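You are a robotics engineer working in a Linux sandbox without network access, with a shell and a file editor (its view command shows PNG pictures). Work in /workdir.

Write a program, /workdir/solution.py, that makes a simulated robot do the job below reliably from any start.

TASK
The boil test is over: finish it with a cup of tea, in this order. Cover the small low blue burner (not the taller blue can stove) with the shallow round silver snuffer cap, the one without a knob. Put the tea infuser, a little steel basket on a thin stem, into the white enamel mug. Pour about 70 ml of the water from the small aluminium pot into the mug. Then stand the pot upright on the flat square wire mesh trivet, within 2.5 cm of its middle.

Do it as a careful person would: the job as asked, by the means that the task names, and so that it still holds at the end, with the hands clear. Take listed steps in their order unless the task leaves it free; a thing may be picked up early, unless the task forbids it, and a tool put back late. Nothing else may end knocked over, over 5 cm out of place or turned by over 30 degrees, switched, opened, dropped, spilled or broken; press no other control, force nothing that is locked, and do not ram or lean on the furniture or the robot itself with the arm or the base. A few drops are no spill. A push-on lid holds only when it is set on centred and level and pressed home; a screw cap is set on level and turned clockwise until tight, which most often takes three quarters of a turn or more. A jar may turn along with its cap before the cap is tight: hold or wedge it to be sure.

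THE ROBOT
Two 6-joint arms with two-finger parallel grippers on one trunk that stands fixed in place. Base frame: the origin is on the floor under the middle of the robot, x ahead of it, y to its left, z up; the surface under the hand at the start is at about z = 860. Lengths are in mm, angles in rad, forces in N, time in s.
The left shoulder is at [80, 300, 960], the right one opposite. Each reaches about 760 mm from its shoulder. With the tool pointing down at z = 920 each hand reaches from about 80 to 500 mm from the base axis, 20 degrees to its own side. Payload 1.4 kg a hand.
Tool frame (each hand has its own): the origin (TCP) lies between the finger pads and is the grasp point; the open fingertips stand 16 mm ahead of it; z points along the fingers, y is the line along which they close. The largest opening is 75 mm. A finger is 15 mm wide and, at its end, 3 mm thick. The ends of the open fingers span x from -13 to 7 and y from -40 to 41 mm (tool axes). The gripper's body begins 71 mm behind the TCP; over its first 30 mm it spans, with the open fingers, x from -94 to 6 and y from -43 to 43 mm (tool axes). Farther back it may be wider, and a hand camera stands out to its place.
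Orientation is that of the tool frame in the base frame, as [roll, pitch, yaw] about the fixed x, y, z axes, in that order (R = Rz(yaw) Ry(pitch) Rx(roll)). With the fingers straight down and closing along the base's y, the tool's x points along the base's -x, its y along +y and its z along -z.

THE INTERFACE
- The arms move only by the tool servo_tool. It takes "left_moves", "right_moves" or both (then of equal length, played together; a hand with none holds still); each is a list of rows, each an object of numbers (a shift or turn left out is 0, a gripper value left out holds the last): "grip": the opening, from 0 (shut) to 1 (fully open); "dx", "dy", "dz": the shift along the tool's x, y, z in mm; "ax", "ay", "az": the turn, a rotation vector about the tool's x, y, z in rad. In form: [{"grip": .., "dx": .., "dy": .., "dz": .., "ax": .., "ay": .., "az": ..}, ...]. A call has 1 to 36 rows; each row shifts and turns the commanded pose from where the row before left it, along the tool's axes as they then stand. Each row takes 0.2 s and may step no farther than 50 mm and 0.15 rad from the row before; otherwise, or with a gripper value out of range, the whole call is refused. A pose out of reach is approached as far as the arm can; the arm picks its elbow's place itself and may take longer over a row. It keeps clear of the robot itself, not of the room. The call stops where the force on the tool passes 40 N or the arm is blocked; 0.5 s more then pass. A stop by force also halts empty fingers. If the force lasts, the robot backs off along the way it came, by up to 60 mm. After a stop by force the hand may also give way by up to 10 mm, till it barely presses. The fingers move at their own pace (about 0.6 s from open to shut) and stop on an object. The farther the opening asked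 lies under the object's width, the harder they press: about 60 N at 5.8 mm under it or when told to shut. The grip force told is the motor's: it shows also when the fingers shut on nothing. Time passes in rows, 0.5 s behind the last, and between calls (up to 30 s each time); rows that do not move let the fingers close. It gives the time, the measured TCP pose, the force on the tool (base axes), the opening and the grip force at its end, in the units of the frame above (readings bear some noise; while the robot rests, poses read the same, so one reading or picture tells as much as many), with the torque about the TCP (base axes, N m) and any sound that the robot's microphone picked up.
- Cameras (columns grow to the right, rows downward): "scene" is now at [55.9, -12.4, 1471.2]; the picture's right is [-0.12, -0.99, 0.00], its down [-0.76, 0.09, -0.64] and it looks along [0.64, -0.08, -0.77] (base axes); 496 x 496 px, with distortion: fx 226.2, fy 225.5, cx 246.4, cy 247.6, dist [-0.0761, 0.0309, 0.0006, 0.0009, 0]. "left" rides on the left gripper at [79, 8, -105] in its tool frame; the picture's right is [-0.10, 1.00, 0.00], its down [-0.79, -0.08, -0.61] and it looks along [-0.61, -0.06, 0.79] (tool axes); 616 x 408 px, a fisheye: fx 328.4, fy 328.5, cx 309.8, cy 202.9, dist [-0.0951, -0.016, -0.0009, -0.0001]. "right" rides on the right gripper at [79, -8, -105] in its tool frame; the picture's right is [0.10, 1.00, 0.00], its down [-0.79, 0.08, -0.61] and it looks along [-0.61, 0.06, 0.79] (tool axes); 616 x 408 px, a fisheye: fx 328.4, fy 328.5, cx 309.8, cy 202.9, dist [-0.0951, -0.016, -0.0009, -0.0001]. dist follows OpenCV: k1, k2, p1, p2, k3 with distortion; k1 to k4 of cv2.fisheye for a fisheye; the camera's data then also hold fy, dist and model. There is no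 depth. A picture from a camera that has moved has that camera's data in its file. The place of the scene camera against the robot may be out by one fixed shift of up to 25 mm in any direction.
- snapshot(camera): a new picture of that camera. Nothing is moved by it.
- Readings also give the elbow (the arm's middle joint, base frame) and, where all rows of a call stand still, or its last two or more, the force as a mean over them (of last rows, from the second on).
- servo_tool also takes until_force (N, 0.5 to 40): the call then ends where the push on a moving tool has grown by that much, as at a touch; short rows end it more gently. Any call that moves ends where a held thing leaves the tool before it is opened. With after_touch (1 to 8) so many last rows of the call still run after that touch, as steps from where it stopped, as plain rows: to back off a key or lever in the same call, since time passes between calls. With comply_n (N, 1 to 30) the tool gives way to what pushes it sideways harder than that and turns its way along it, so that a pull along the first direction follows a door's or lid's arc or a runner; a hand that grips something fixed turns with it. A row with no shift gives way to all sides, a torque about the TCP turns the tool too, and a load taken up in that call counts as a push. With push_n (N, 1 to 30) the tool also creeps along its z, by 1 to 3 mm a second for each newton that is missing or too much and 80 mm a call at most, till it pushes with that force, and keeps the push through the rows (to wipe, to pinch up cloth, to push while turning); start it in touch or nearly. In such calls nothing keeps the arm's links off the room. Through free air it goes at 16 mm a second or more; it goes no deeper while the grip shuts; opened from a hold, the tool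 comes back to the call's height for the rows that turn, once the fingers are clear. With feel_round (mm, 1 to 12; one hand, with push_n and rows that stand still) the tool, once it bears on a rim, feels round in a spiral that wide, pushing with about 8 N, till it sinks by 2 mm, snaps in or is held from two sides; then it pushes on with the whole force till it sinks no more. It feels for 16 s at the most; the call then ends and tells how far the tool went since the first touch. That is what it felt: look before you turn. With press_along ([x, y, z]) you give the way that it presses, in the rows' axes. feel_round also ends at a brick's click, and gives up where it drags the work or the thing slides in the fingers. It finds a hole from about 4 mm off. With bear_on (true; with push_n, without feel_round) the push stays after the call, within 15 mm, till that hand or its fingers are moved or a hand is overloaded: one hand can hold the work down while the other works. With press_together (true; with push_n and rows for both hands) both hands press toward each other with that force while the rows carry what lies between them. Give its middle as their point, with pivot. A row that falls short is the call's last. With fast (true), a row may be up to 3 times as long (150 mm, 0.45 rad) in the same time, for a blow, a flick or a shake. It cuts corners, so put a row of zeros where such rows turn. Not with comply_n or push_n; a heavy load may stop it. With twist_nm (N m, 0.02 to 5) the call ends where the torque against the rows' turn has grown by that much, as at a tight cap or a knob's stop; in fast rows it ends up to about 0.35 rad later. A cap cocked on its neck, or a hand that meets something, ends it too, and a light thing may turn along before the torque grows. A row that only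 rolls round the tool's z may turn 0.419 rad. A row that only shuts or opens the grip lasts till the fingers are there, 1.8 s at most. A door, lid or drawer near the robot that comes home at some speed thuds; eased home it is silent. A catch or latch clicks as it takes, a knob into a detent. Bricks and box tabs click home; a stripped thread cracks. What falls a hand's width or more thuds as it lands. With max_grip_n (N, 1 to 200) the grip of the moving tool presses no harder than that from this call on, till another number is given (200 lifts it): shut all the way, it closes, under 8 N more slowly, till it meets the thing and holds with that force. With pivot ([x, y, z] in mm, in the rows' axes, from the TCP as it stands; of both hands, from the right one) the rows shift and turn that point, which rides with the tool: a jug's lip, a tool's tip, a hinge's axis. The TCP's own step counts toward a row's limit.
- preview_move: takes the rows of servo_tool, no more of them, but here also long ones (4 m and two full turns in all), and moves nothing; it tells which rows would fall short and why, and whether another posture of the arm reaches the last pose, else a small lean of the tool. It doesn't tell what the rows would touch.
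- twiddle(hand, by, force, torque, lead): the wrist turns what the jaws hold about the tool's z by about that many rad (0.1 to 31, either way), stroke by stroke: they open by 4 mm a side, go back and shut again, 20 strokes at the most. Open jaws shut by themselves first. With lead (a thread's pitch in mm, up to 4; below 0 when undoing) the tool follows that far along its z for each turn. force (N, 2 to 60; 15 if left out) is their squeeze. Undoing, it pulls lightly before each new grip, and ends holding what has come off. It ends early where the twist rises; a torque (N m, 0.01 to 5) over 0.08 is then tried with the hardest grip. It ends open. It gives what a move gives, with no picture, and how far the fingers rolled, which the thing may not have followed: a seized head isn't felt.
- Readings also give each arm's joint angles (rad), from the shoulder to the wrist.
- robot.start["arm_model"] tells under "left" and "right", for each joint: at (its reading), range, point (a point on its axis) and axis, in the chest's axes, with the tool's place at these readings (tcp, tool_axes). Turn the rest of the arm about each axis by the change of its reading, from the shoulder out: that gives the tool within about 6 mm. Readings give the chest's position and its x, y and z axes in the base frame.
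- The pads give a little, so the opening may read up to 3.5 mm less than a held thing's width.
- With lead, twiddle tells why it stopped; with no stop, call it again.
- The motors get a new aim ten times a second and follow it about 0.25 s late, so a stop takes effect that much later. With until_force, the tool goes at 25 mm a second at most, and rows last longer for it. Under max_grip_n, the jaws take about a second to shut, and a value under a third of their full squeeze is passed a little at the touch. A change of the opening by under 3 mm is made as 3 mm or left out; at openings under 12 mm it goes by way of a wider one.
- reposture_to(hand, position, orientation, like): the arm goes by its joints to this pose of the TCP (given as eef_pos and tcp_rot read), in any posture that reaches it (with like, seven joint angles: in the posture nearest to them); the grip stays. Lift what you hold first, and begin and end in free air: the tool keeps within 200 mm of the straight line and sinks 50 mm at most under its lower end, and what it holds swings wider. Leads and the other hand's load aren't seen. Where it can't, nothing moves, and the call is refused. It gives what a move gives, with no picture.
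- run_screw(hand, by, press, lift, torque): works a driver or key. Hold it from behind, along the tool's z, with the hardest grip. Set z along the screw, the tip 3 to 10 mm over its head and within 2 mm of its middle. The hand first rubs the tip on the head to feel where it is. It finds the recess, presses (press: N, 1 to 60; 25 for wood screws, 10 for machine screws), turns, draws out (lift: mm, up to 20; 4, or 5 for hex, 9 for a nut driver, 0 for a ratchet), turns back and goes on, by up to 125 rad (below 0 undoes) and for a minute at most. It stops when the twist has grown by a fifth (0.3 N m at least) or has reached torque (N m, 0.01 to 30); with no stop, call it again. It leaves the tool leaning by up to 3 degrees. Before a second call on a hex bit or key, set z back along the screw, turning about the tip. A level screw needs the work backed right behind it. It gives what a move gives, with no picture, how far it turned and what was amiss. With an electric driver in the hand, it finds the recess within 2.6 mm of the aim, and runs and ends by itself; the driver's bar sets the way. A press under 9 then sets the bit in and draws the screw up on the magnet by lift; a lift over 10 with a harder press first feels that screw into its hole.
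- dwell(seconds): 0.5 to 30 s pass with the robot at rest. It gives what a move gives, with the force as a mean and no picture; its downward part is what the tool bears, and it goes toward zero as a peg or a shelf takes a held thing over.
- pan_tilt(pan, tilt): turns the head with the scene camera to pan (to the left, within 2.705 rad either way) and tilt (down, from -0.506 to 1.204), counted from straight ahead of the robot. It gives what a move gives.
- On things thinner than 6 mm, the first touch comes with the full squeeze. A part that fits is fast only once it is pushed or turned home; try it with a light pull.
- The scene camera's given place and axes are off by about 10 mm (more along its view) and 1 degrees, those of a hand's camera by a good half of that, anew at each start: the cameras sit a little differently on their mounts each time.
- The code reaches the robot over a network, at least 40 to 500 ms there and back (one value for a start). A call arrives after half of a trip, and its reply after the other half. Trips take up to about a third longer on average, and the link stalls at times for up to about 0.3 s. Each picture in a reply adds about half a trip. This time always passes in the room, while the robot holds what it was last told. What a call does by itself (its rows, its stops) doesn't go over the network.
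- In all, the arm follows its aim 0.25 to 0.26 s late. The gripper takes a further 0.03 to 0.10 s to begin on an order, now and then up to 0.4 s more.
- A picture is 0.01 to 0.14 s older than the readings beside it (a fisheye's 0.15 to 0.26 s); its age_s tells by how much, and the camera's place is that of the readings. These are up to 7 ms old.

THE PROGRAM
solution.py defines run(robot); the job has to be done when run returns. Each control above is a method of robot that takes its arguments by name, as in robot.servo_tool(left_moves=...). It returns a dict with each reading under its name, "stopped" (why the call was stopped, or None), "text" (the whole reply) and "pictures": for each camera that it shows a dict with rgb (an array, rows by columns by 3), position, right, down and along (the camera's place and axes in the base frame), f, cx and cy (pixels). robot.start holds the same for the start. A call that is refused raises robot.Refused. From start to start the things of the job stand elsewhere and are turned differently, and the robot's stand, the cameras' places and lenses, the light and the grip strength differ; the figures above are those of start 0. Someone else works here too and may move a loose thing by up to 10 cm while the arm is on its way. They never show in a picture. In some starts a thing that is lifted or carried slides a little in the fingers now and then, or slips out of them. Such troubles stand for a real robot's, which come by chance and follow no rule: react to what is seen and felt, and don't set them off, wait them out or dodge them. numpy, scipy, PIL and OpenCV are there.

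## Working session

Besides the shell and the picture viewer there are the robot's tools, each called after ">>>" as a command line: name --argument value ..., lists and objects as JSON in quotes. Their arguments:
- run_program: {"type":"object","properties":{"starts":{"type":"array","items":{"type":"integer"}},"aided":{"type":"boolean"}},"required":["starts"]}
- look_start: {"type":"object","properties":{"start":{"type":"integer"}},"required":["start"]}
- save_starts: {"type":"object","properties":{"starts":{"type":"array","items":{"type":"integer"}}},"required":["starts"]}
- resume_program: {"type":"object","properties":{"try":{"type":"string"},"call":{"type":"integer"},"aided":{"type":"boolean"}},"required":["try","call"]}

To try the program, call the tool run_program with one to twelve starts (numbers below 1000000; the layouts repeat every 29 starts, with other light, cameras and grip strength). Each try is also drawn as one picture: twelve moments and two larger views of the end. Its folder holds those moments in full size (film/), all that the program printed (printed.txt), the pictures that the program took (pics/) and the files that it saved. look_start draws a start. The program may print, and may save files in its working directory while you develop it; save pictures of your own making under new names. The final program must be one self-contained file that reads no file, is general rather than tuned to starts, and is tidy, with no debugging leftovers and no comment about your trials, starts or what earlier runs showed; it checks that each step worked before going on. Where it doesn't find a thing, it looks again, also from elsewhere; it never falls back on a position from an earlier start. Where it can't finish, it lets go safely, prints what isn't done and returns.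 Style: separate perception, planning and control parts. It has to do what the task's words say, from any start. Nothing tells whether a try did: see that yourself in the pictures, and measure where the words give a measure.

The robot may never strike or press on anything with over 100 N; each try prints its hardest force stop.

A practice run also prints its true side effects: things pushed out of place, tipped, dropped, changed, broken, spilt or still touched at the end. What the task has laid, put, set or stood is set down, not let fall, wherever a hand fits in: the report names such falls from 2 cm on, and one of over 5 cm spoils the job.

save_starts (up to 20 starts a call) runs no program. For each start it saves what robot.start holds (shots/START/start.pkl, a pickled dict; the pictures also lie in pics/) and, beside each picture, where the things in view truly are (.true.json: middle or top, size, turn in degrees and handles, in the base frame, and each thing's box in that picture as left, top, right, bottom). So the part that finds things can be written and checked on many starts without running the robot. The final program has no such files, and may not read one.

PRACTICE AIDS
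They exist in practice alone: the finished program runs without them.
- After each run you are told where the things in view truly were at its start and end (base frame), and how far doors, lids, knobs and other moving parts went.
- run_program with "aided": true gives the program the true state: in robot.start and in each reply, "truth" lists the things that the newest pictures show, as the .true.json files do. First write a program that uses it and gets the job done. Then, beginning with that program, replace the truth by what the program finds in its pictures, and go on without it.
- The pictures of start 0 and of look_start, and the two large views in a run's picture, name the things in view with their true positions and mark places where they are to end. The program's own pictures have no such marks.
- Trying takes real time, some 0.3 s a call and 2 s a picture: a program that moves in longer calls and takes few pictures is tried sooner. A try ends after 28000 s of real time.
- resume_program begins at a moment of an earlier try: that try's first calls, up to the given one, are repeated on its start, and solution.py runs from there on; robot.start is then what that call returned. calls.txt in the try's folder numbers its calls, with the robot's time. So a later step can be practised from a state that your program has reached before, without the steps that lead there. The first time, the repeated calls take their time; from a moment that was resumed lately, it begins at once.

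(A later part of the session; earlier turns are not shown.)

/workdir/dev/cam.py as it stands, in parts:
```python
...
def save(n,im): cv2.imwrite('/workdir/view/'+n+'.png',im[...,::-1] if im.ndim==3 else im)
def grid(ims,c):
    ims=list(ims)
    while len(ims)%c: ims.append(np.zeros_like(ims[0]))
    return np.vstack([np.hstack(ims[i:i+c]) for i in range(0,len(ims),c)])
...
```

View /workdir/runs/054_start75/film.png

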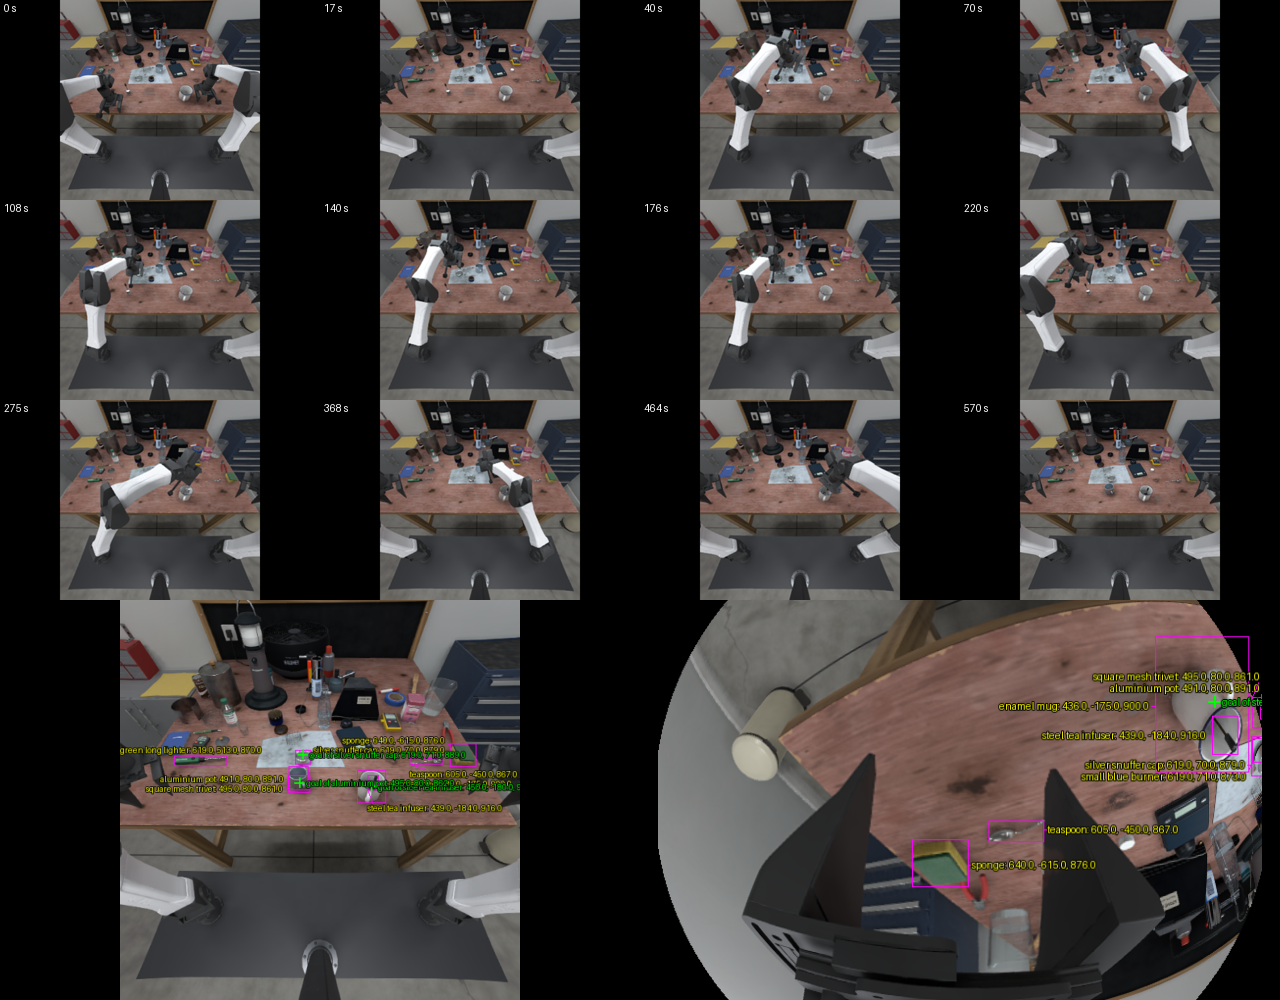

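>>> run_program --starts '[79,80,81,82]'

```text
start 79: the program ran to its end; ended at 454 s after 231 calls; force stops 0; side effects: none; picture: runs/055_start79/film.png
truly, at the start (base frame, mm): silver snuffer cap middle [608.0, 112.0, 871.0], turned -24.0 degrees; small blue burner middle [647.0, 26.0, 873.0], turned 22.0 degrees; steel tea infuser middle [441.0, 216.0, 912.0], turned 26.0 degrees; enamel mug middle [480.0, -254.0, 900.0], turned 77.0 degrees; aluminium pot middle [713.0, -103.0, 891.0], turned 1.0 degrees; mesh trivet top top [495.0, -20.0, 862.0], turned -90.0 degrees; lighter trigger middle [617.0, 440.0, 881.0], slid to -0.0 (shut 0.0, open 3.0); green long lighter middle [619.0, 413.0, 870.0], turned -86.0 degrees; square mesh trivet middle [495.0, -20.0, 861.0], turned -90.0 degrees; stopwatch start button middle [717.0, 442.0, 878.0], slid to -0.0 (shut 0.0, open 2.0); aluminium pot lid middle [745.0, 355.0, 870.0], turned -90.0 degrees; stopwatch reset button middle [722.0, 465.0, 878.0], slid to -0.0 (shut 0.0, open 2.0); scale power button middle [669.0, -232.0, 876.0], slid to -0.0 (shut 0.0, open 2.0); grey stopwatch middle [735.0, 450.0, 868.0], turned -102.0 degrees; scale tare button middle [693.0, -315.0, 876.0], slid to -0.0 (shut 0.0, open 2.0); small measuring cup middle [795.0, 255.0, 880.0], turned -70.0 degrees
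truly, at the end (base frame, mm): silver snuffer cap middle [647.0, 25.0, 879.0], turned -29.0 degrees; small blue burner middle [647.0, 26.0, 873.0], turned 22.0 degrees; steel tea infuser middle [469.0, -269.0, 916.0], turned -23.0 degrees; enamel mug middle [480.0, -254.0, 900.0], turned 77.0 degrees; aluminium pot middle [493.0, -16.0, 891.0], turned 34.0 degrees; mesh trivet top top [495.0, -20.0, 862.0], turned -90.0 degrees; lighter trigger middle [617.0, 440.0, 881.0], slid to -0.0 (shut 0.0, open 3.0); green long lighter middle [619.0, 413.0, 870.0], turned -86.0 degrees; teaspoon middle [605.0, -550.0, 867.0], turned -87.0 degrees; scale power button middle [669.0, -232.0, 876.0], slid to -0.0 (shut 0.0, open 2.0)
truly, parts that move: lighter trigger slides from 0 (shut) to 3 (open) mm: -0 at the start, -0 to -0 on the way, -0 at the end; stopwatch start button slides from 0 (shut) to 2 (open) mm: -0 at the start, -0 to -0 on the way, -0 at the end; stopwatch reset button slides from 0 (shut) to 2 (open) mm: -0 at the start, -0 to -0 on the way, -0 at the end; scale power button slides from 0 (shut) to 2 (open) mm: -0 at the start, -0 to -0 on the way, -0 at the end; scale tare button slides from 0 (shut) to 2 (open) mm: -0 at the start, -0 to -0 on the way, -0 at the end
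Done, with about 67 ml in the mug

start 80: the program ran to its end; ended at 447 s after 230 calls; force stops 0; side effects: none; picture: runs/055_start80/film.png
truly, at the start (base frame, mm): silver snuffer cap middle [654.0, 182.0, 871.0], turned 54.0 degrees; small blue burner middle [642.0, 92.0, 873.0], turned -96.0 degrees; steel tea infuser middle [481.0, 157.0, 912.0], turned 77.0 degrees; enamel mug middle [421.0, -77.0, 900.0], turned 78.0 degrees; aluminium pot middle [669.0, -54.0, 891.0], turned -23.0 degrees; mesh trivet top top [495.0, 30.0, 862.0], turned -90.0 degrees; square mesh trivet middle [495.0, 30.0, 861.0], turned -90.0 degrees; lighter trigger middle [617.0, 490.0, 881.0], slid to -0.0 (shut 0.0, open 3.0); scale power button middle [669.0, -182.0, 876.0], slid to -0.0 (shut 0.0, open 2.0); scale tare button middle [693.0, -265.0, 876.0], slid to -0.0 (shut 0.0, open 2.0); green long lighter middle [619.0, 463.0, 870.0], turned -86.0 degrees; teaspoon middle [605.0, -500.0, 867.0], turned -87.0 degrees; white bottle cap middle [740.0, -345.0, 867.0], turned -90.0 degrees; black digital scale middle [736.0, -207.0, 869.0], turned -74.0 degrees; aluminium pot lid middle [745.0, 405.0, 870.0], turned -90.0 degrees; stopwatch start button middle [717.0, 492.0, 878.0], slid to -0.0 (shut 0.0, open 2.0)
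truly, at the end (base frame, mm): silver snuffer cap middle [641.0, 91.0, 879.0], turned 76.0 degrees; small blue burner middle [642.0, 92.0, 873.0], turned -96.0 degrees; steel tea infuser middle [407.0, -81.0, 916.0], turned 49.0 degrees; enamel mug middle [421.0, -77.0, 900.0], turned 78.0 degrees; aluminium pot middle [501.0, 34.0, 891.0], turned -59.0 degrees; mesh trivet top top [495.0, 30.0, 862.0], turned -90.0 degrees; teaspoon middle [605.0, -500.0, 867.0], turned -87.0 degrees; green long lighter middle [619.0, 463.0, 870.0], turned -86.0 degrees
truly, parts that move: lighter trigger slides from 0 (shut) to 3 (open) mm: -0 at the start, -0 to -0 on the way, -0 at the end; scale power button slides from 0 (shut) to 2 (open) mm: -0 at the start, -0 to -0 on the way, -0 at the end; scale tare button slides from 0 (shut) to 2 (open) mm: -0 at the start, -0 to -0 on the way, -0 at the end; stopwatch start button slides from 0 (shut) to 2 (open) mm: -0 at the start, -0 to -0 on the way, -0 at the end; stopwatch reset button slides from 0 (shut) to 2 (open) mm: -0 at the start, -0 to -0 on the way, -0 at the end
Done, with about 71 ml in the mug

start 81: the program ran to its end; ended at 486 s after 223 calls; force stops 0; side effects: none; picture: runs/055_start81/film.png
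truly, at the start (base frame, mm): silver snuffer cap middle [607.0, 115.0, 871.0], turned -50.0 degrees; small blue burner middle [650.0, -5.0, 873.0], turned -90.0 degrees; steel tea infuser middle [418.0, 184.0, 912.0], turned -64.0 degrees; enamel mug middle [471.0, -236.0, 900.0], turned 56.0 degrees; aluminium pot middle [649.0, -100.0, 891.0], turned 48.0 degrees; mesh trivet top top [495.0, -20.0, 862.0], turned -90.0 degrees; lighter trigger middle [617.0, 440.0, 881.0], slid to -0.0 (shut 0.0, open 3.0); green long lighter middle [619.0, 413.0, 870.0], turned -86.0 degrees; square mesh trivet middle [495.0, -20.0, 861.0], turned -90.0 degrees; stopwatch start button middle [717.0, 442.0, 878.0], slid to -0.0 (shut 0.0, open 2.0); aluminium pot lid middle [745.0, 355.0, 870.0], turned -90.0 degrees; stopwatch reset button middle [722.0, 465.0, 878.0], slid to -0.0 (shut 0.0, open 2.0); grey stopwatch middle [735.0, 450.0, 868.0], turned -102.0 degrees; scale power button middle [669.0, -232.0, 876.0], slid to -0.0 (shut 0.0, open 2.0); scale tare button middle [693.0, -315.0, 876.0], slid to -0.0 (shut 0.0, open 2.0); small measuring cup middle [795.0, 255.0, 880.0], turned -70.0 degrees
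truly, at the end (base frame, mm): silver snuffer cap middle [652.0, -5.0, 879.0], turned -71.0 degrees; small blue burner middle [653.0, -6.0, 873.0], turned -90.0 degrees; steel tea infuser middle [451.0, -248.0, 916.0], turned -110.0 degrees; enamel mug middle [471.0, -236.0, 900.0], turned 56.0 degrees; aluminium pot middle [491.0, -16.0, 891.0], turned 68.0 degrees; mesh trivet top top [495.0, -20.0, 862.0], turned -90.0 degrees; lighter trigger middle [617.0, 440.0, 881.0], slid to -0.0 (shut 0.0, open 3.0); green long lighter middle [619.0, 413.0, 870.0], turned -86.0 degrees; teaspoon middle [605.0, -550.0, 867.0], turned -87.0 degrees; scale power button middle [669.0, -232.0, 876.0], slid to -0.0 (shut 0.0, open 2.0)
truly, parts that move: lighter trigger slides from 0 (shut) to 3 (open) mm: -0 at the start, -0 to -0 on the way, -0 at the end; stopwatch start button slides from 0 (shut) to 2 (open) mm: -0 at the start, -0 to -0 on the way, -0 at the end; stopwatch reset button slides from 0 (shut) to 2 (open) mm: -0 at the start, -0 to -0 on the way, -0 at the end; scale power button slides from 0 (shut) to 2 (open) mm: -0 at the start, -0 to -0 on the way, -0 at the end; scale tare button slides from 0 (shut) to 2 (open) mm: -0 at the start, -0 to -0 on the way, -0 at the end
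Done, with about 70 ml in the mug

start 82: the program ran to its end; ended at 475 s after 233 calls; force stops 0; side effects: none; picture: runs/055_start82/film.png
truly, at the start (base frame, mm): silver snuffer cap middle [699.0, 121.0, 871.0], turned -157.0 degrees; small blue burner middle [654.0, 29.0, 873.0], turned 78.0 degrees; steel tea infuser middle [533.0, 168.0, 912.0], turned 92.0 degrees; enamel mug middle [464.0, -106.0, 900.0], turned 0.0 degrees; aluminium pot middle [632.0, -93.0, 891.0], turned 151.0 degrees; mesh trivet top top [495.0, -20.0, 862.0], turned -90.0 degrees; green long lighter middle [619.0, 413.0, 870.0], turned -86.0 degrees; scale power button middle [669.0, -232.0, 876.0], slid to -0.0 (shut 0.0, open 2.0); scale tare button middle [693.0, -315.0, 876.0], slid to -0.0 (shut 0.0, open 2.0); square mesh trivet middle [495.0, -20.0, 861.0], turned -90.0 degrees; teaspoon middle [605.0, -550.0, 867.0], turned -87.0 degrees; black digital scale middle [736.0, -257.0, 869.0], turned -74.0 degrees; stopwatch start button middle [717.0, 442.0, 878.0], slid to -0.0 (shut 0.0, open 2.0); aluminium pot lid middle [745.0, 355.0, 870.0], turned -90.0 degrees; white bottle cap middle [740.0, -395.0, 867.0], turned -90.0 degrees; stopwatch reset button middle [722.0, 465.0, 878.0], slid to -0.0 (shut 0.0, open 2.0)
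truly, at the end (base frame, mm): silver snuffer cap middle [655.0, 30.0, 879.0], turned -146.0 degrees; small blue burner middle [654.0, 29.0, 873.0], turned 78.0 degrees; steel tea infuser middle [433.0, -89.0, 916.0], turned 63.0 degrees; enamel mug middle [464.0, -106.0, 900.0], turned 0.0 degrees; aluminium pot middle [493.0, -24.0, 891.0], turned 139.0 degrees; mesh trivet top top [495.0, -20.0, 862.0], turned -90.0 degrees; green long lighter middle [619.0, 413.0, 870.0], turned -86.0 degrees; teaspoon middle [605.0, -550.0, 867.0], turned -87.0 degrees; scale tare button middle [693.0, -315.0, 876.0], slid to -0.0 (shut 0.0, open 2.0)
truly, parts that move: scale power button slides from 0 (shut) to 2 (open) mm: -0 at the start, -0 to -0 on the way, -0 at the end; scale tare button slides from 0 (shut) to 2 (open) mm: -0 at the start, -0 to -0 on the way, -0 at the end; stopwatch start button slides from 0 (shut) to 2 (open) mm: -0 at the start, -0 to -0 on the way, -0 at the end; stopwatch reset button slides from 0 (shut) to 2 (open) mm: -0 at the start, -0 to -0 on the way, -0 at the end; lighter trigger slides from 0 (shut) to 3 (open) mm: -0 at the start, -0 to -0 on the way, -0 at the end
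Done, with about 71 ml in the mug
```

```bash
cd /workdir; ls runs/055_start82/pics | grep png | tr '\n' ' '; echo; ls runs/054_start75/pics | grep png | tr '\n' ' '; echo; cat dev/pics.py; ls runs/055_start82/film
```

```text
000_left.png 000_right.png 000_scene.png 005_left.png 011_right.png 014_scene.png 017_left.png 021_left.png 025_left.png 029_left.png 033_left.png 038_right.png 042_right.png 046_right.png 050_right.png 054_right.png 058_right.png 069_left.png 088_left.png 095_left.png 103_left.png 106_left.png 118_left.png 122_left.png 125_left.png 131_left.png 139_left.png 145_left.png 149_left.png 172_right.png 176_right.png 179_right.png 182_right.png 187_right.png 190_right.png 199_left.png 211_left.png 219_left.png 223_left.png 229_left.png 240_left.png 246_left.png 260_left.png 263_left.png 267_left.png 271_left.png 
000_left.png 000_right.png 000_scene.png 005_left.png 011_right.png 014_scene.png 017_left.png 021_left.png 025_left.png 029_left.png 033_left.png 038_right.png 042_right.png 046_right.png 050_right.png 054_right.png 060_left.png 066_left.png 085_left.png 088_left.png 092_left.png 099_left.png 112_left.png 118_left.png 122_left.png 124_left.png 142_left.png 145_left.png 149_left.png 153_left.png 168_left.png 174_left.png 178_left.png 195_right.png 199_right.png 202_right.png 205_right.png 210_right.png 213_right.png 218_right.png 231_right.png 234_right.png 249_right.png 253_right.png 264_right.png 269_right.png 282_right.png 291_right.png 299_right.png 304_right.png 309_right.png 329_right.png 333_right.png 336_right.png 340_right.png 
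import sys,glob,cv2,numpy as np
from cam import save,grid
F=sorted(glob.glob(f'/workdir/runs/{sys.argv[1]}/pics/*.png'));a,b=int(sys.argv[2]),int(sys.argv[3]) or None
ims=[]
for f in F[a:b]:
    im=cv2.resize(cv2.imread(f)[::-1,::-1,::-1],(370,245),interpolation=cv2.INTER_AREA);cv2.putText(im,f.split('/')[-1][:-4],(4,14),0,.5,(0,255,0));ims.append(im)
save('a',grid(ims,4))
00_0s.png
01_17s.png
02_36s.png
03_62s.png
04_99s.png
05_127s.png
06_155s.png
07_197s.png
08_247s.png
09_321s.png
10_379s.png
11_475s.png
```

>>> run_program --starts '[84,85,86,105]'

```text
start 84: the program ran to its end; ended at 463 s after 217 calls; force stops 0; side effects: none; picture: runs/056_start84/film.png
truly, at the start (base frame, mm): silver snuffer cap middle [723.0, 130.0, 871.0], turned 88.0 degrees; small blue burner middle [632.0, 7.0, 873.0], turned -175.0 degrees; steel tea infuser middle [379.0, 132.0, 912.0], turned -29.0 degrees; enamel mug middle [480.0, -259.0, 900.0], turned 172.0 degrees; aluminium pot middle [655.0, -96.0, 891.0], turned -88.0 degrees; mesh trivet top top [495.0, -20.0, 862.0], turned -90.0 degrees; green long lighter middle [619.0, 413.0, 870.0], turned -86.0 degrees; square mesh trivet middle [495.0, -20.0, 861.0], turned -90.0 degrees; stopwatch start button middle [717.0, 442.0, 878.0], slid to -0.0 (shut 0.0, open 2.0); aluminium pot lid middle [745.0, 355.0, 870.0], turned -90.0 degrees; stopwatch reset button middle [722.0, 465.0, 878.0], slid to -0.0 (shut 0.0, open 2.0); scale power button middle [669.0, -232.0, 876.0], slid to -0.0 (shut 0.0, open 2.0); grey stopwatch middle [735.0, 450.0, 868.0], turned -102.0 degrees; scale tare button middle [693.0, -315.0, 876.0], slid to -0.0 (shut 0.0, open 2.0); small measuring cup middle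 [795.0, 255.0, 880.0], turned -70.0 degrees; teaspoon middle [605.0, -550.0, 867.0], turned -87.0 degrees
truly, at the end (base frame, mm): silver snuffer cap middle [633.0, 5.0, 879.0], turned 75.0 degrees; small blue burner middle [632.0, 7.0, 873.0], turned -175.0 degrees; steel tea infuser middle [481.0, -260.0, 916.0], turned -78.0 degrees; enamel mug middle [480.0, -259.0, 900.0], turned 172.0 degrees; aluminium pot middle [503.0, -17.0, 891.0], turned -74.0 degrees; mesh trivet top top [495.0, -20.0, 862.0], turned -90.0 degrees; lighter trigger middle [617.0, 440.0, 881.0], slid to -0.0 (shut 0.0, open 3.0); green long lighter middle [619.0, 413.0, 870.0], turned -86.0 degrees; teaspoon middle [605.0, -550.0, 867.0], turned -87.0 degrees; scale power button middle [669.0, -232.0, 876.0], slid to -0.0 (shut 0.0, open 2.0)
truly, parts that move: stopwatch start button slides from 0 (shut) to 2 (open) mm: -0 at the start, -0 to -0 on the way, -0 at the end; stopwatch reset button slides from 0 (shut) to 2 (open) mm: -0 at the start, -0 to -0 on the way, -0 at the end; scale power button slides from 0 (shut) to 2 (open) mm: -0 at the start, -0 to -0 on the way, -0 at the end; scale tare button slides from 0 (shut) to 2 (open) mm: -0 at the start, -0 to -0 on the way, -0 at the end; lighter trigger slides from 0 (shut) to 3 (open) mm: -0 at the start, -0 to -0 on the way, -0 at the end
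Done, with about 70 ml in the mug

start 85: the program ran to its end; ended at 462 s after 222 calls; force stops 0; side effects: none; picture: runs/056_start85/film.png
truly, at the start (base frame, mm): silver snuffer cap middle [617.0, 129.0, 871.0], turned 48.0 degrees; small blue burner middle [650.0, 45.0, 873.0], turned -90.0 degrees; steel tea infuser middle [375.0, 66.0, 912.0], turned 130.0 degrees; enamel mug middle [381.0, -209.0, 900.0], turned 178.0 degrees; aluminium pot middle [667.0, -52.0, 891.0], turned -138.0 degrees; mesh trivet top top [495.0, 30.0, 862.0], turned -90.0 degrees; scale tare button middle [693.0, -265.0, 876.0], slid to -0.0 (shut 0.0, open 2.0); scale power button middle [669.0, -182.0, 876.0], slid to -0.0 (shut 0.0, open 2.0); white bottle cap middle [740.0, -345.0, 867.0], turned -90.0 degrees; teaspoon middle [605.0, -500.0, 867.0], turned -87.0 degrees; black digital scale middle [736.0, -207.0, 869.0], turned -74.0 degrees; lighter trigger middle [617.0, 490.0, 881.0], slid to -0.0 (shut 0.0, open 3.0); square mesh trivet middle [495.0, 30.0, 861.0], turned -90.0 degrees; green long lighter middle [619.0, 463.0, 870.0], turned -86.0 degrees; thermometer power button middle [847.0, -385.0, 888.0], slid to -0.0 (shut 0.0, open 2.0); aluminium pot lid middle [745.0, 405.0, 870.0], turned -90.0 degrees
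truly, at the end (base frame, mm): silver snuffer cap middle [647.0, 45.0, 879.0], turned 32.0 degrees; small blue burner middle [650.0, 45.0, 873.0], turned -90.0 degrees; steel tea infuser middle [386.0, -196.0, 916.0], turned 97.0 degrees; enamel mug middle [381.0, -209.0, 900.0], turned 178.0 degrees; aluminium pot middle [502.0, 26.0, 891.0], turned -122.0 degrees; mesh trivet top top [495.0, 30.0, 862.0], turned -90.0 degrees; lighter trigger middle [617.0, 490.0, 881.0], slid to -0.0 (shut 0.0, open 3.0); teaspoon middle [605.0, -500.0, 867.0], turned -87.0 degrees; green long lighter middle [619.0, 463.0, 870.0], turned -86.0 degrees; sponge middle [640.0, -665.0, 876.0]
truly, parts that move: scale tare button slides from 0 (shut) to 2 (open) mm: -0 at the start, -0 to -0 on the way, -0 at the end; scale power button slides from 0 (shut) to 2 (open) mm: -0 at the start, -0 to -0 on the way, -0 at the end; lighter trigger slides from 0 (shut) to 3 (open) mm: -0 at the start, -0 to -0 on the way, -0 at the end; thermometer power button slides from 0 (shut) to 2 (open) mm: -0 at the start, -0 to -0 on the way, -0 at the end; thermometer unit button slides from 0 (shut) to 2 (open) mm: -0 at the start, -0 to -0 on the way, -0 at the end; stopwatch start button slides from 0 (shut) to 2 (open) mm: -0 at the start, -0 to -0 on the way, -0 at the end; stopwatch reset button slides from 0 (shut) to 2 (open) mm: -0 at the start, -0 to -0 on the way, -0 at the end
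Done, with about 70 ml in the mug

start 86: the program ran to its end; ended at 409 s after 211 calls; force stops 0; side effects: none; picture: runs/056_start86/film.png
truly, at the start (base frame, mm): silver snuffer cap middle [632.0, 8.0, 871.0], turned 0.0 degrees; small blue burner middle [610.0, -105.0, 873.0], turned 60.0 degrees; steel tea infuser middle [446.0, 8.0, 912.0], turned 17.0 degrees; enamel mug middle [463.0, -280.0, 900.0], turned -80.0 degrees; aluminium pot middle [727.0, -150.0, 891.0], turned 153.0 degrees; mesh trivet top top [495.0, -70.0, 862.0], turned -90.0 degrees; lighter trigger middle [617.0, 390.0, 881.0], slid to -0.0 (shut 0.0, open 3.0); green long lighter middle [619.0, 363.0, 870.0], turned -86.0 degrees; square mesh trivet middle [495.0, -70.0, 861.0], turned -90.0 degrees; aluminium pot lid middle [745.0, 305.0, 870.0], turned -90.0 degrees; grey stopwatch middle [735.0, 400.0, 868.0], turned -102.0 degrees; scale power button middle [669.0, -282.0, 876.0], slid to -0.0 (shut 0.0, open 2.0); scale tare button middle [693.0, -365.0, 876.0], slid to -0.0 (shut 0.0, open 2.0); small measuring cup middle [795.0, 205.0, 880.0], turned -70.0 degrees; notebook middle [735.0, 535.0, 866.0], turned -86.0 degrees; black digital scale middle [736.0, -307.0, 869.0], turned -74.0 degrees
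truly, at the end (base frame, mm): silver snuffer cap middle [609.0, -107.0, 879.0], turned -7.0 degrees; small blue burner middle [610.0, -105.0, 873.0], turned 60.0 degrees; steel tea infuser middle [441.0, -267.0, 916.0], turned -17.0 degrees; enamel mug middle [463.0, -280.0, 900.0], turned -80.0 degrees; aluminium pot middle [494.0, -76.0, 891.0], turned 148.0 degrees; mesh trivet top top [495.0, -70.0, 862.0], turned -90.0 degrees; green long lighter middle [619.0, 363.0, 870.0], turned -86.0 degrees; teaspoon middle [605.0, -600.0, 867.0], turned -87.0 degrees; scale power button middle [669.0, -282.0, 876.0], slid to -0.0 (shut 0.0, open 2.0)
truly, parts that move: lighter trigger slides from 0 (shut) to 3 (open) mm: -0 at the start, -0 to -0 on the way, -0 at the end; scale power button slides from 0 (shut) to 2 (open) mm: -0 at the start, -0 to -0 on the way, -0 at the end; scale tare button slides from 0 (shut) to 2 (open) mm: -0 at the start, -0 to -0 on the way, -0 at the end; stopwatch start button slides from 0 (shut) to 2 (open) mm: -0 at the start, -0 to -0 on the way, -0 at the end; stopwatch reset button slides from 0 (shut) to 2 (open) mm: -0 at the start, -0 to -0 on the way, -0 at the end
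Done, with about 71 ml in the mug

start 105: the program ran to its end; ended at 509 s after 254 calls; force stops 0; side effects: none; picture: runs/056_start105/film.png
truly, at the start (base frame, mm): silver snuffer cap middle [722.0, 185.0, 871.0], turned -174.0 degrees; small blue burner middle [673.0, 79.0, 873.0], turned 167.0 degrees; steel tea infuser middle [602.0, 106.0, 912.0], turned 148.0 degrees; enamel mug middle [560.0, -246.0, 900.0], turned -11.0 degrees; aluminium pot middle [670.0, -31.0, 891.0], turned -125.0 degrees; mesh trivet top top [545.0, 30.0, 862.0], turned -90.0 degrees; square mesh trivet middle [545.0, 30.0, 861.0], turned -90.0 degrees; lighter trigger middle [667.0, 490.0, 881.0], slid to -0.0 (shut 0.0, open 3.0); green long lighter middle [669.0, 463.0, 870.0], turned -86.0 degrees; teaspoon middle [655.0, -500.0, 867.0], turned -87.0 degrees; scale power button middle [719.0, -182.0, 876.0], slid to -0.0 (shut 0.0, open 2.0); scale tare button middle [743.0, -265.0, 876.0], slid to -0.0 (shut 0.0, open 2.0); white bottle cap middle [790.0, -345.0, 867.0], turned -90.0 degrees; black digital scale middle [786.0, -207.0, 869.0], turned -74.0 degrees; aluminium pot lid middle [795.0, 405.0, 870.0], turned -90.0 degrees; stopwatch start button middle [767.0, 492.0, 878.0], slid to -0.0 (shut 0.0, open 2.0)
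truly, at the end (base frame, mm): silver snuffer cap middle [672.0, 80.0, 879.0], turned 176.0 degrees; small blue burner middle [673.0, 79.0, 873.0], turned 167.0 degrees; steel tea infuser middle [530.0, -246.0, 916.0], turned 90.0 degrees; enamel mug middle [560.0, -246.0, 900.0], turned -11.0 degrees; aluminium pot middle [550.0, 27.0, 891.0], turned -114.0 degrees; mesh trivet top top [545.0, 30.0, 862.0], turned -90.0 degrees; teaspoon middle [655.0, -500.0, 867.0], turned -87.0 degrees; green long lighter middle [669.0, 463.0, 870.0], turned -86.0 degrees
truly, parts that move: lighter trigger slides from 0 (shut) to 3 (open) mm: -0 at the start, -0 to -0 on the way, -0 at the end; scale power button slides from 0 (shut) to 2 (open) mm: -0 at the start, -0 to -0 on the way, -0 at the end; scale tare button slides from 0 (shut) to 2 (open) mm: -0 at the start, -0 to -0 on the way, -0 at the end; stopwatch start button slides from 0 (shut) to 2 (open) mm: -0 at the start, -0 to -0 on the way, -0 at the end; thermometer power button slides from 0 (shut) to 2 (open) mm: -0 at the start, -0 to -0 on the way, -0 at the end; thermometer unit button slides from 0 (shut) to 2 (open) mm: -0 at the start, -0 to -0 on the way, -0 at the end
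Done, with about 68 ml in the mug
```

```bash
cd /workdir/dev; cat > ends.py <<'E'
import glob,cv2,numpy as np
from cam import save,grid
R=['054_start74','054_start75','054_start77','054_start78','055_start79','055_start80','055_start81','055_start82','056_start84','056_start85','056_start86','056_start105']
ims=[]
for r in R:
    f=sorted(glob.glob(f'/workdir/runs/{r}/film/*.png'))[-1]
    im=cv2.imread(f)[:,:,::-1]
    h,w=im.shape[:2]
    c=cv2.resize(im[int(.27*h):int(.62*h),int(.28*w):int(.78*w)],(400,280),interpolation=cv2.INTER_CUBIC)
    cv2.putText(c,r,(4,14),0,.5,(0,255,0));ims.append(c)
print(im.shape)
save('ends',grid(ims,4))
ims=[]
for r,n in [('055_start82',k) for k in ['139_left','145_left','149_left','219_left','223_left','229_left','246_left','271_left']]+[('054_start75',k) for k in ['060_left','066_left','085_left','088_left','092_left','099_left','112_left','118_left']]:
    im=cv2.resize(cv2.imread(f'/workdir/runs/{r}/pics/{n}.png')[::-1,::-1,::-1],(400,265),interpolation=cv2.INTER_AREA)
    cv2.putText(im,r[4:]+' '+n,(4,14),0,.5,(0,255,0));ims.append(im)
save('chk',grid(ims,4))
E
python3 ends.py; sed -n 50,90p /workdir/runs/054_start75/calls.txt | cut -c1-200
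```

```text
(400, 640, 3)
50 103.8 s servo_tool
51 103.9 s snapshot
52 106.1 s servo_tool
53 107.9 s servo_tool
54 109.7 s servo_tool
55 111.9 s servo_tool
56 113.6 s servo_tool
57 115.4 s servo_tool
58 121.0 s servo_tool
59 122.2 s servo_tool
60 123.0 s servo_tool
61 124.2 s servo_tool
62 125.7 s servo_tool
63 127.1 s servo_tool
64 130.3 s servo_tool
65 131.1 s servo_tool
66 131.2 s snapshot
67 135.2 s servo_tool
68 136.0 s servo_tool
69 136.1 s snapshot
70 139.7 s servo_tool
71 140.5 s servo_tool
72 140.6 s snapshot
73 145.0 s servo_tool
74 146.8 s servo_tool
75 148.5 s servo_tool
76 150.3 s servo_tool
77 151.1 s servo_tool
78 151.2 s snapshot
79 153.4 s servo_tool
80 155.4 s servo_tool
81 157.2 s servo_tool
82 159.4 s servo_tool
83 161.2 s servo_tool
84 162.9 s servo_tool
85 164.7 s servo_tool
86 166.7 s servo_tool
87 168.5 s servo_tool
88 169.3 s servo_tool
89 169.3 s snapshot
90 171.2 s servo_tool
```

View /workdir/view/ends.png

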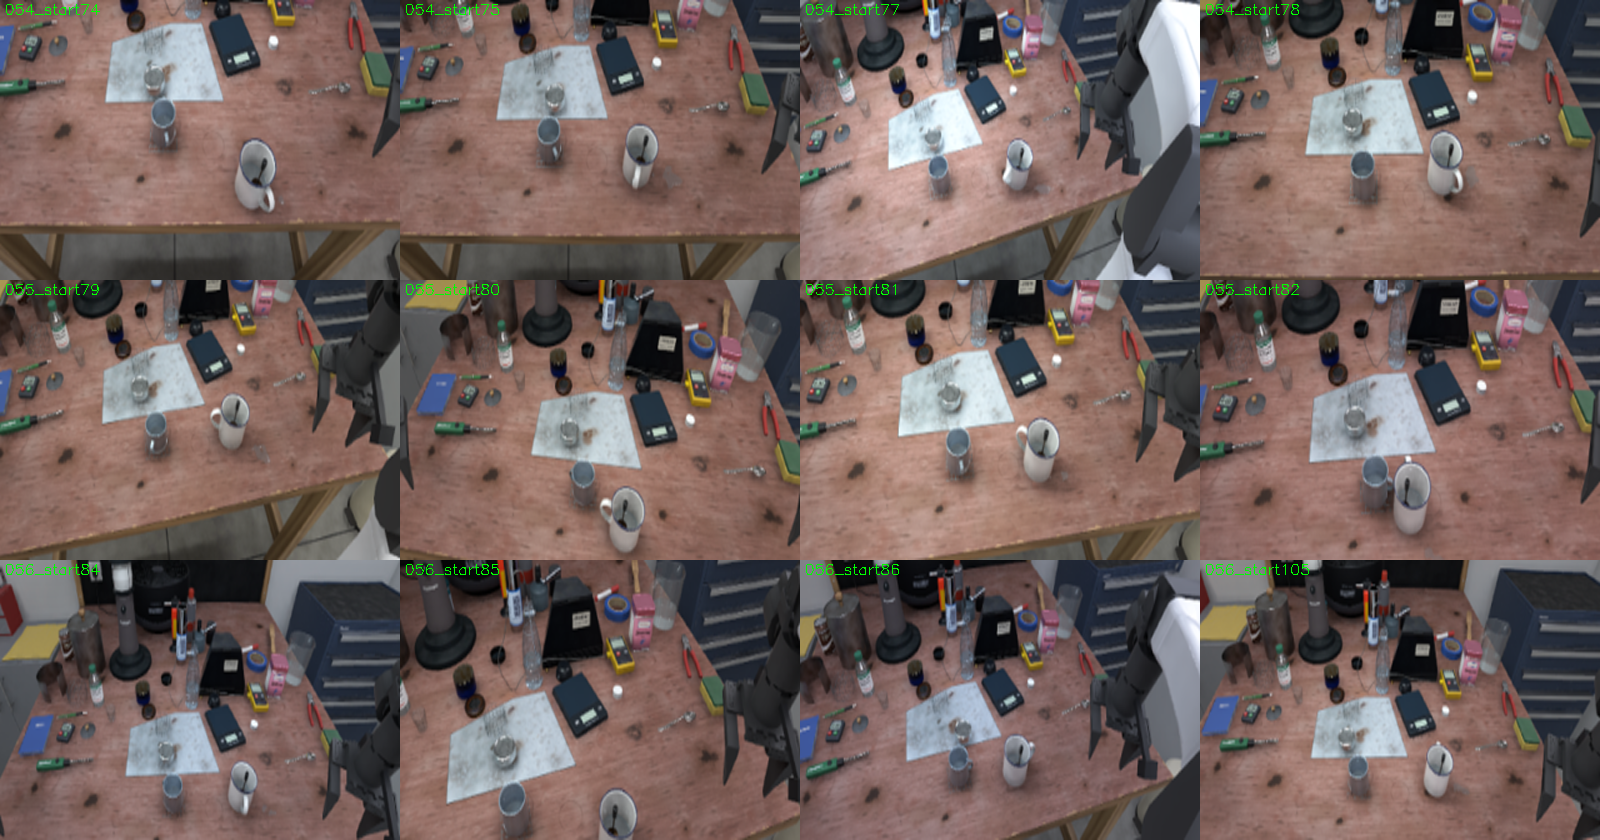

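View /workdir/view/chk.png

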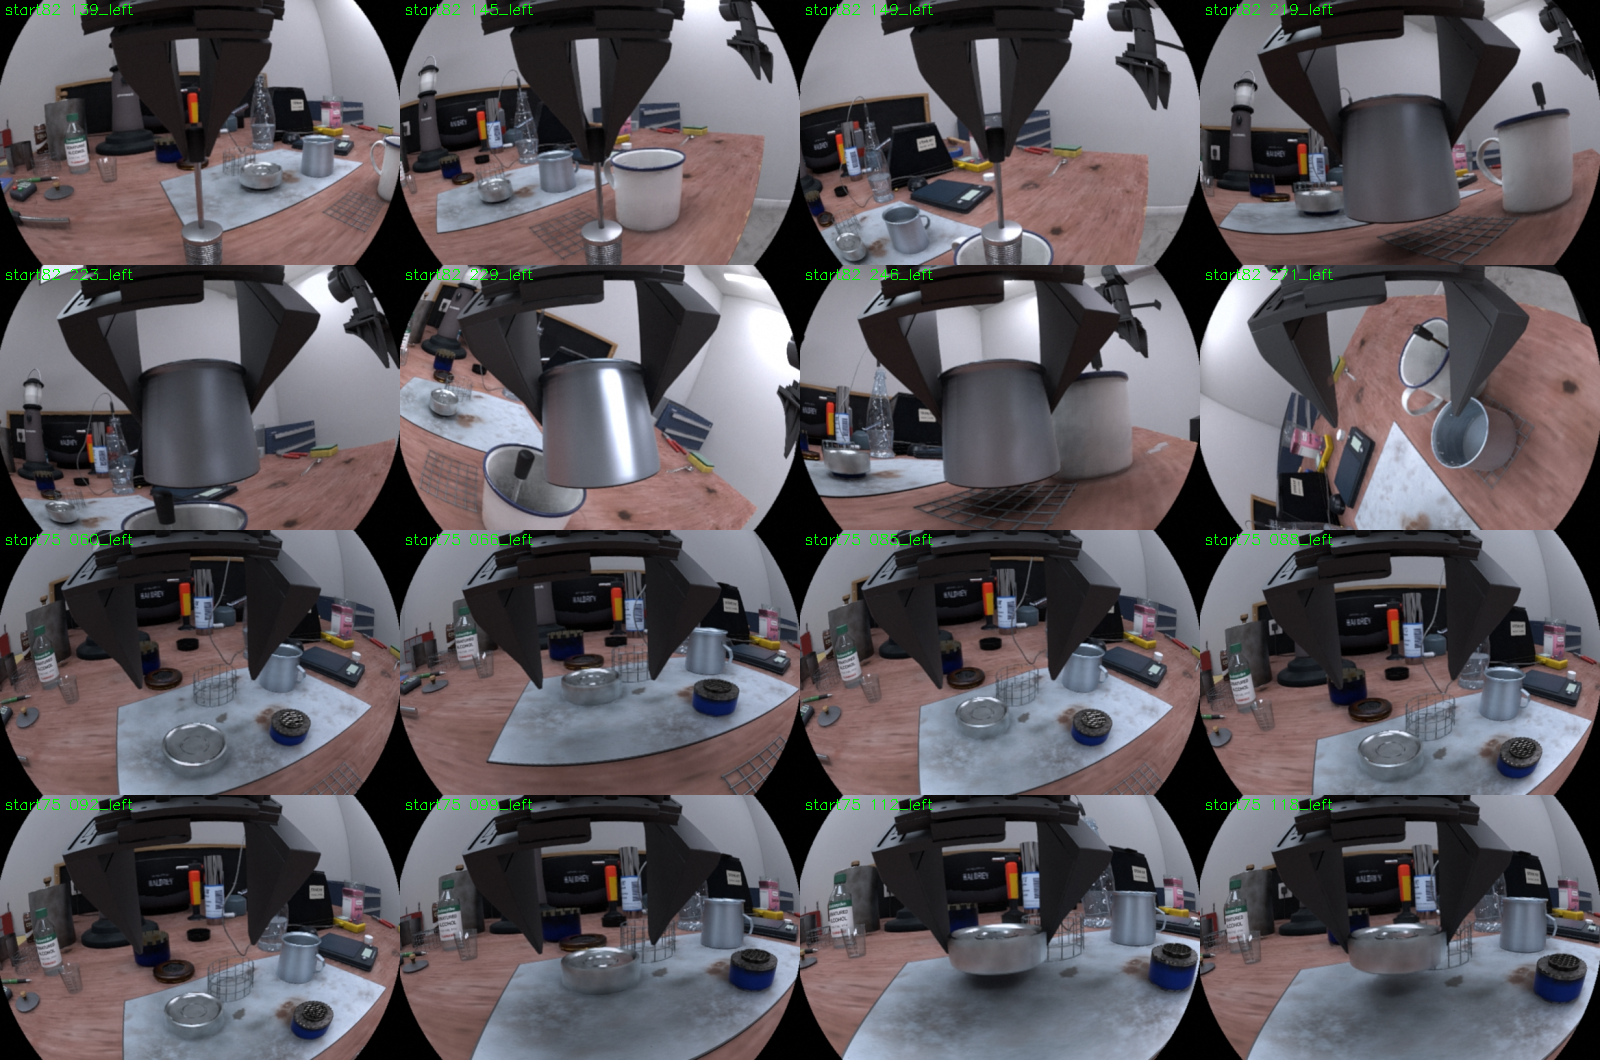

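```bash
cd /workdir/dev; cat > ends2.py <<'E'
import glob,cv2
from cam import save,grid
R=['054_start75','054_start77','055_start79','055_start81']
ims=[]
for k in (1,-1):
  for r in R:
    f=sorted(glob.glob(f'/workdir/runs/{r}/film/*.png'))[k]
    im=cv2.imread(f)[:,:,::-1];h,w=im.shape[:2]
    c=cv2.resize(im[int(.38*h):int(.58*h),int(.46*w):int(.71*w)],(360,180),interpolation=cv2.INTER_CUBIC)
    cv2.putText(c,r[4:]+' '+f.split('/')[-1],(4,14),0,.5,(0,255,0));ims.append(c)
save('ends2',grid(ims,4))
E
python3 ends2.py; cd /workdir; cmp solution.py dev/old/final_050.py && echo unchanged; grep -n "^import\|^from" solution.py; grep -n -i "open(\|truth\|pickle\|imwrite\|imread\|np.load\|DEV\b" solution.py; grep -n "print(" solution.py
```

```text
unchanged
5:from copy import copy
6:from dataclasses import dataclass
7:from functools import lru_cache
8:from itertools import islice, product
10:import cv2
11:import numpy as np
12:from scipy.linalg import block_diag
13:from scipy.ndimage import gaussian_filter1d, maximum_filter1d
14:from scipy.optimize import brentq
15:from scipy.spatial.transform import Rotation
1794:                print(f"Trying again: {setback}")
1896:                    print("The water left in the pot can't be made out; the amount is reckoned from the pot's tilt")
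1924:        print(f"Done, with about {job.poured:.0f} ml in the mug")
1926:        print(f"Not done: {'; '.join(name for name, _ in steps)} ({trouble})")
1932:            print(f"The hands aren't clear yet ({trouble})")
```

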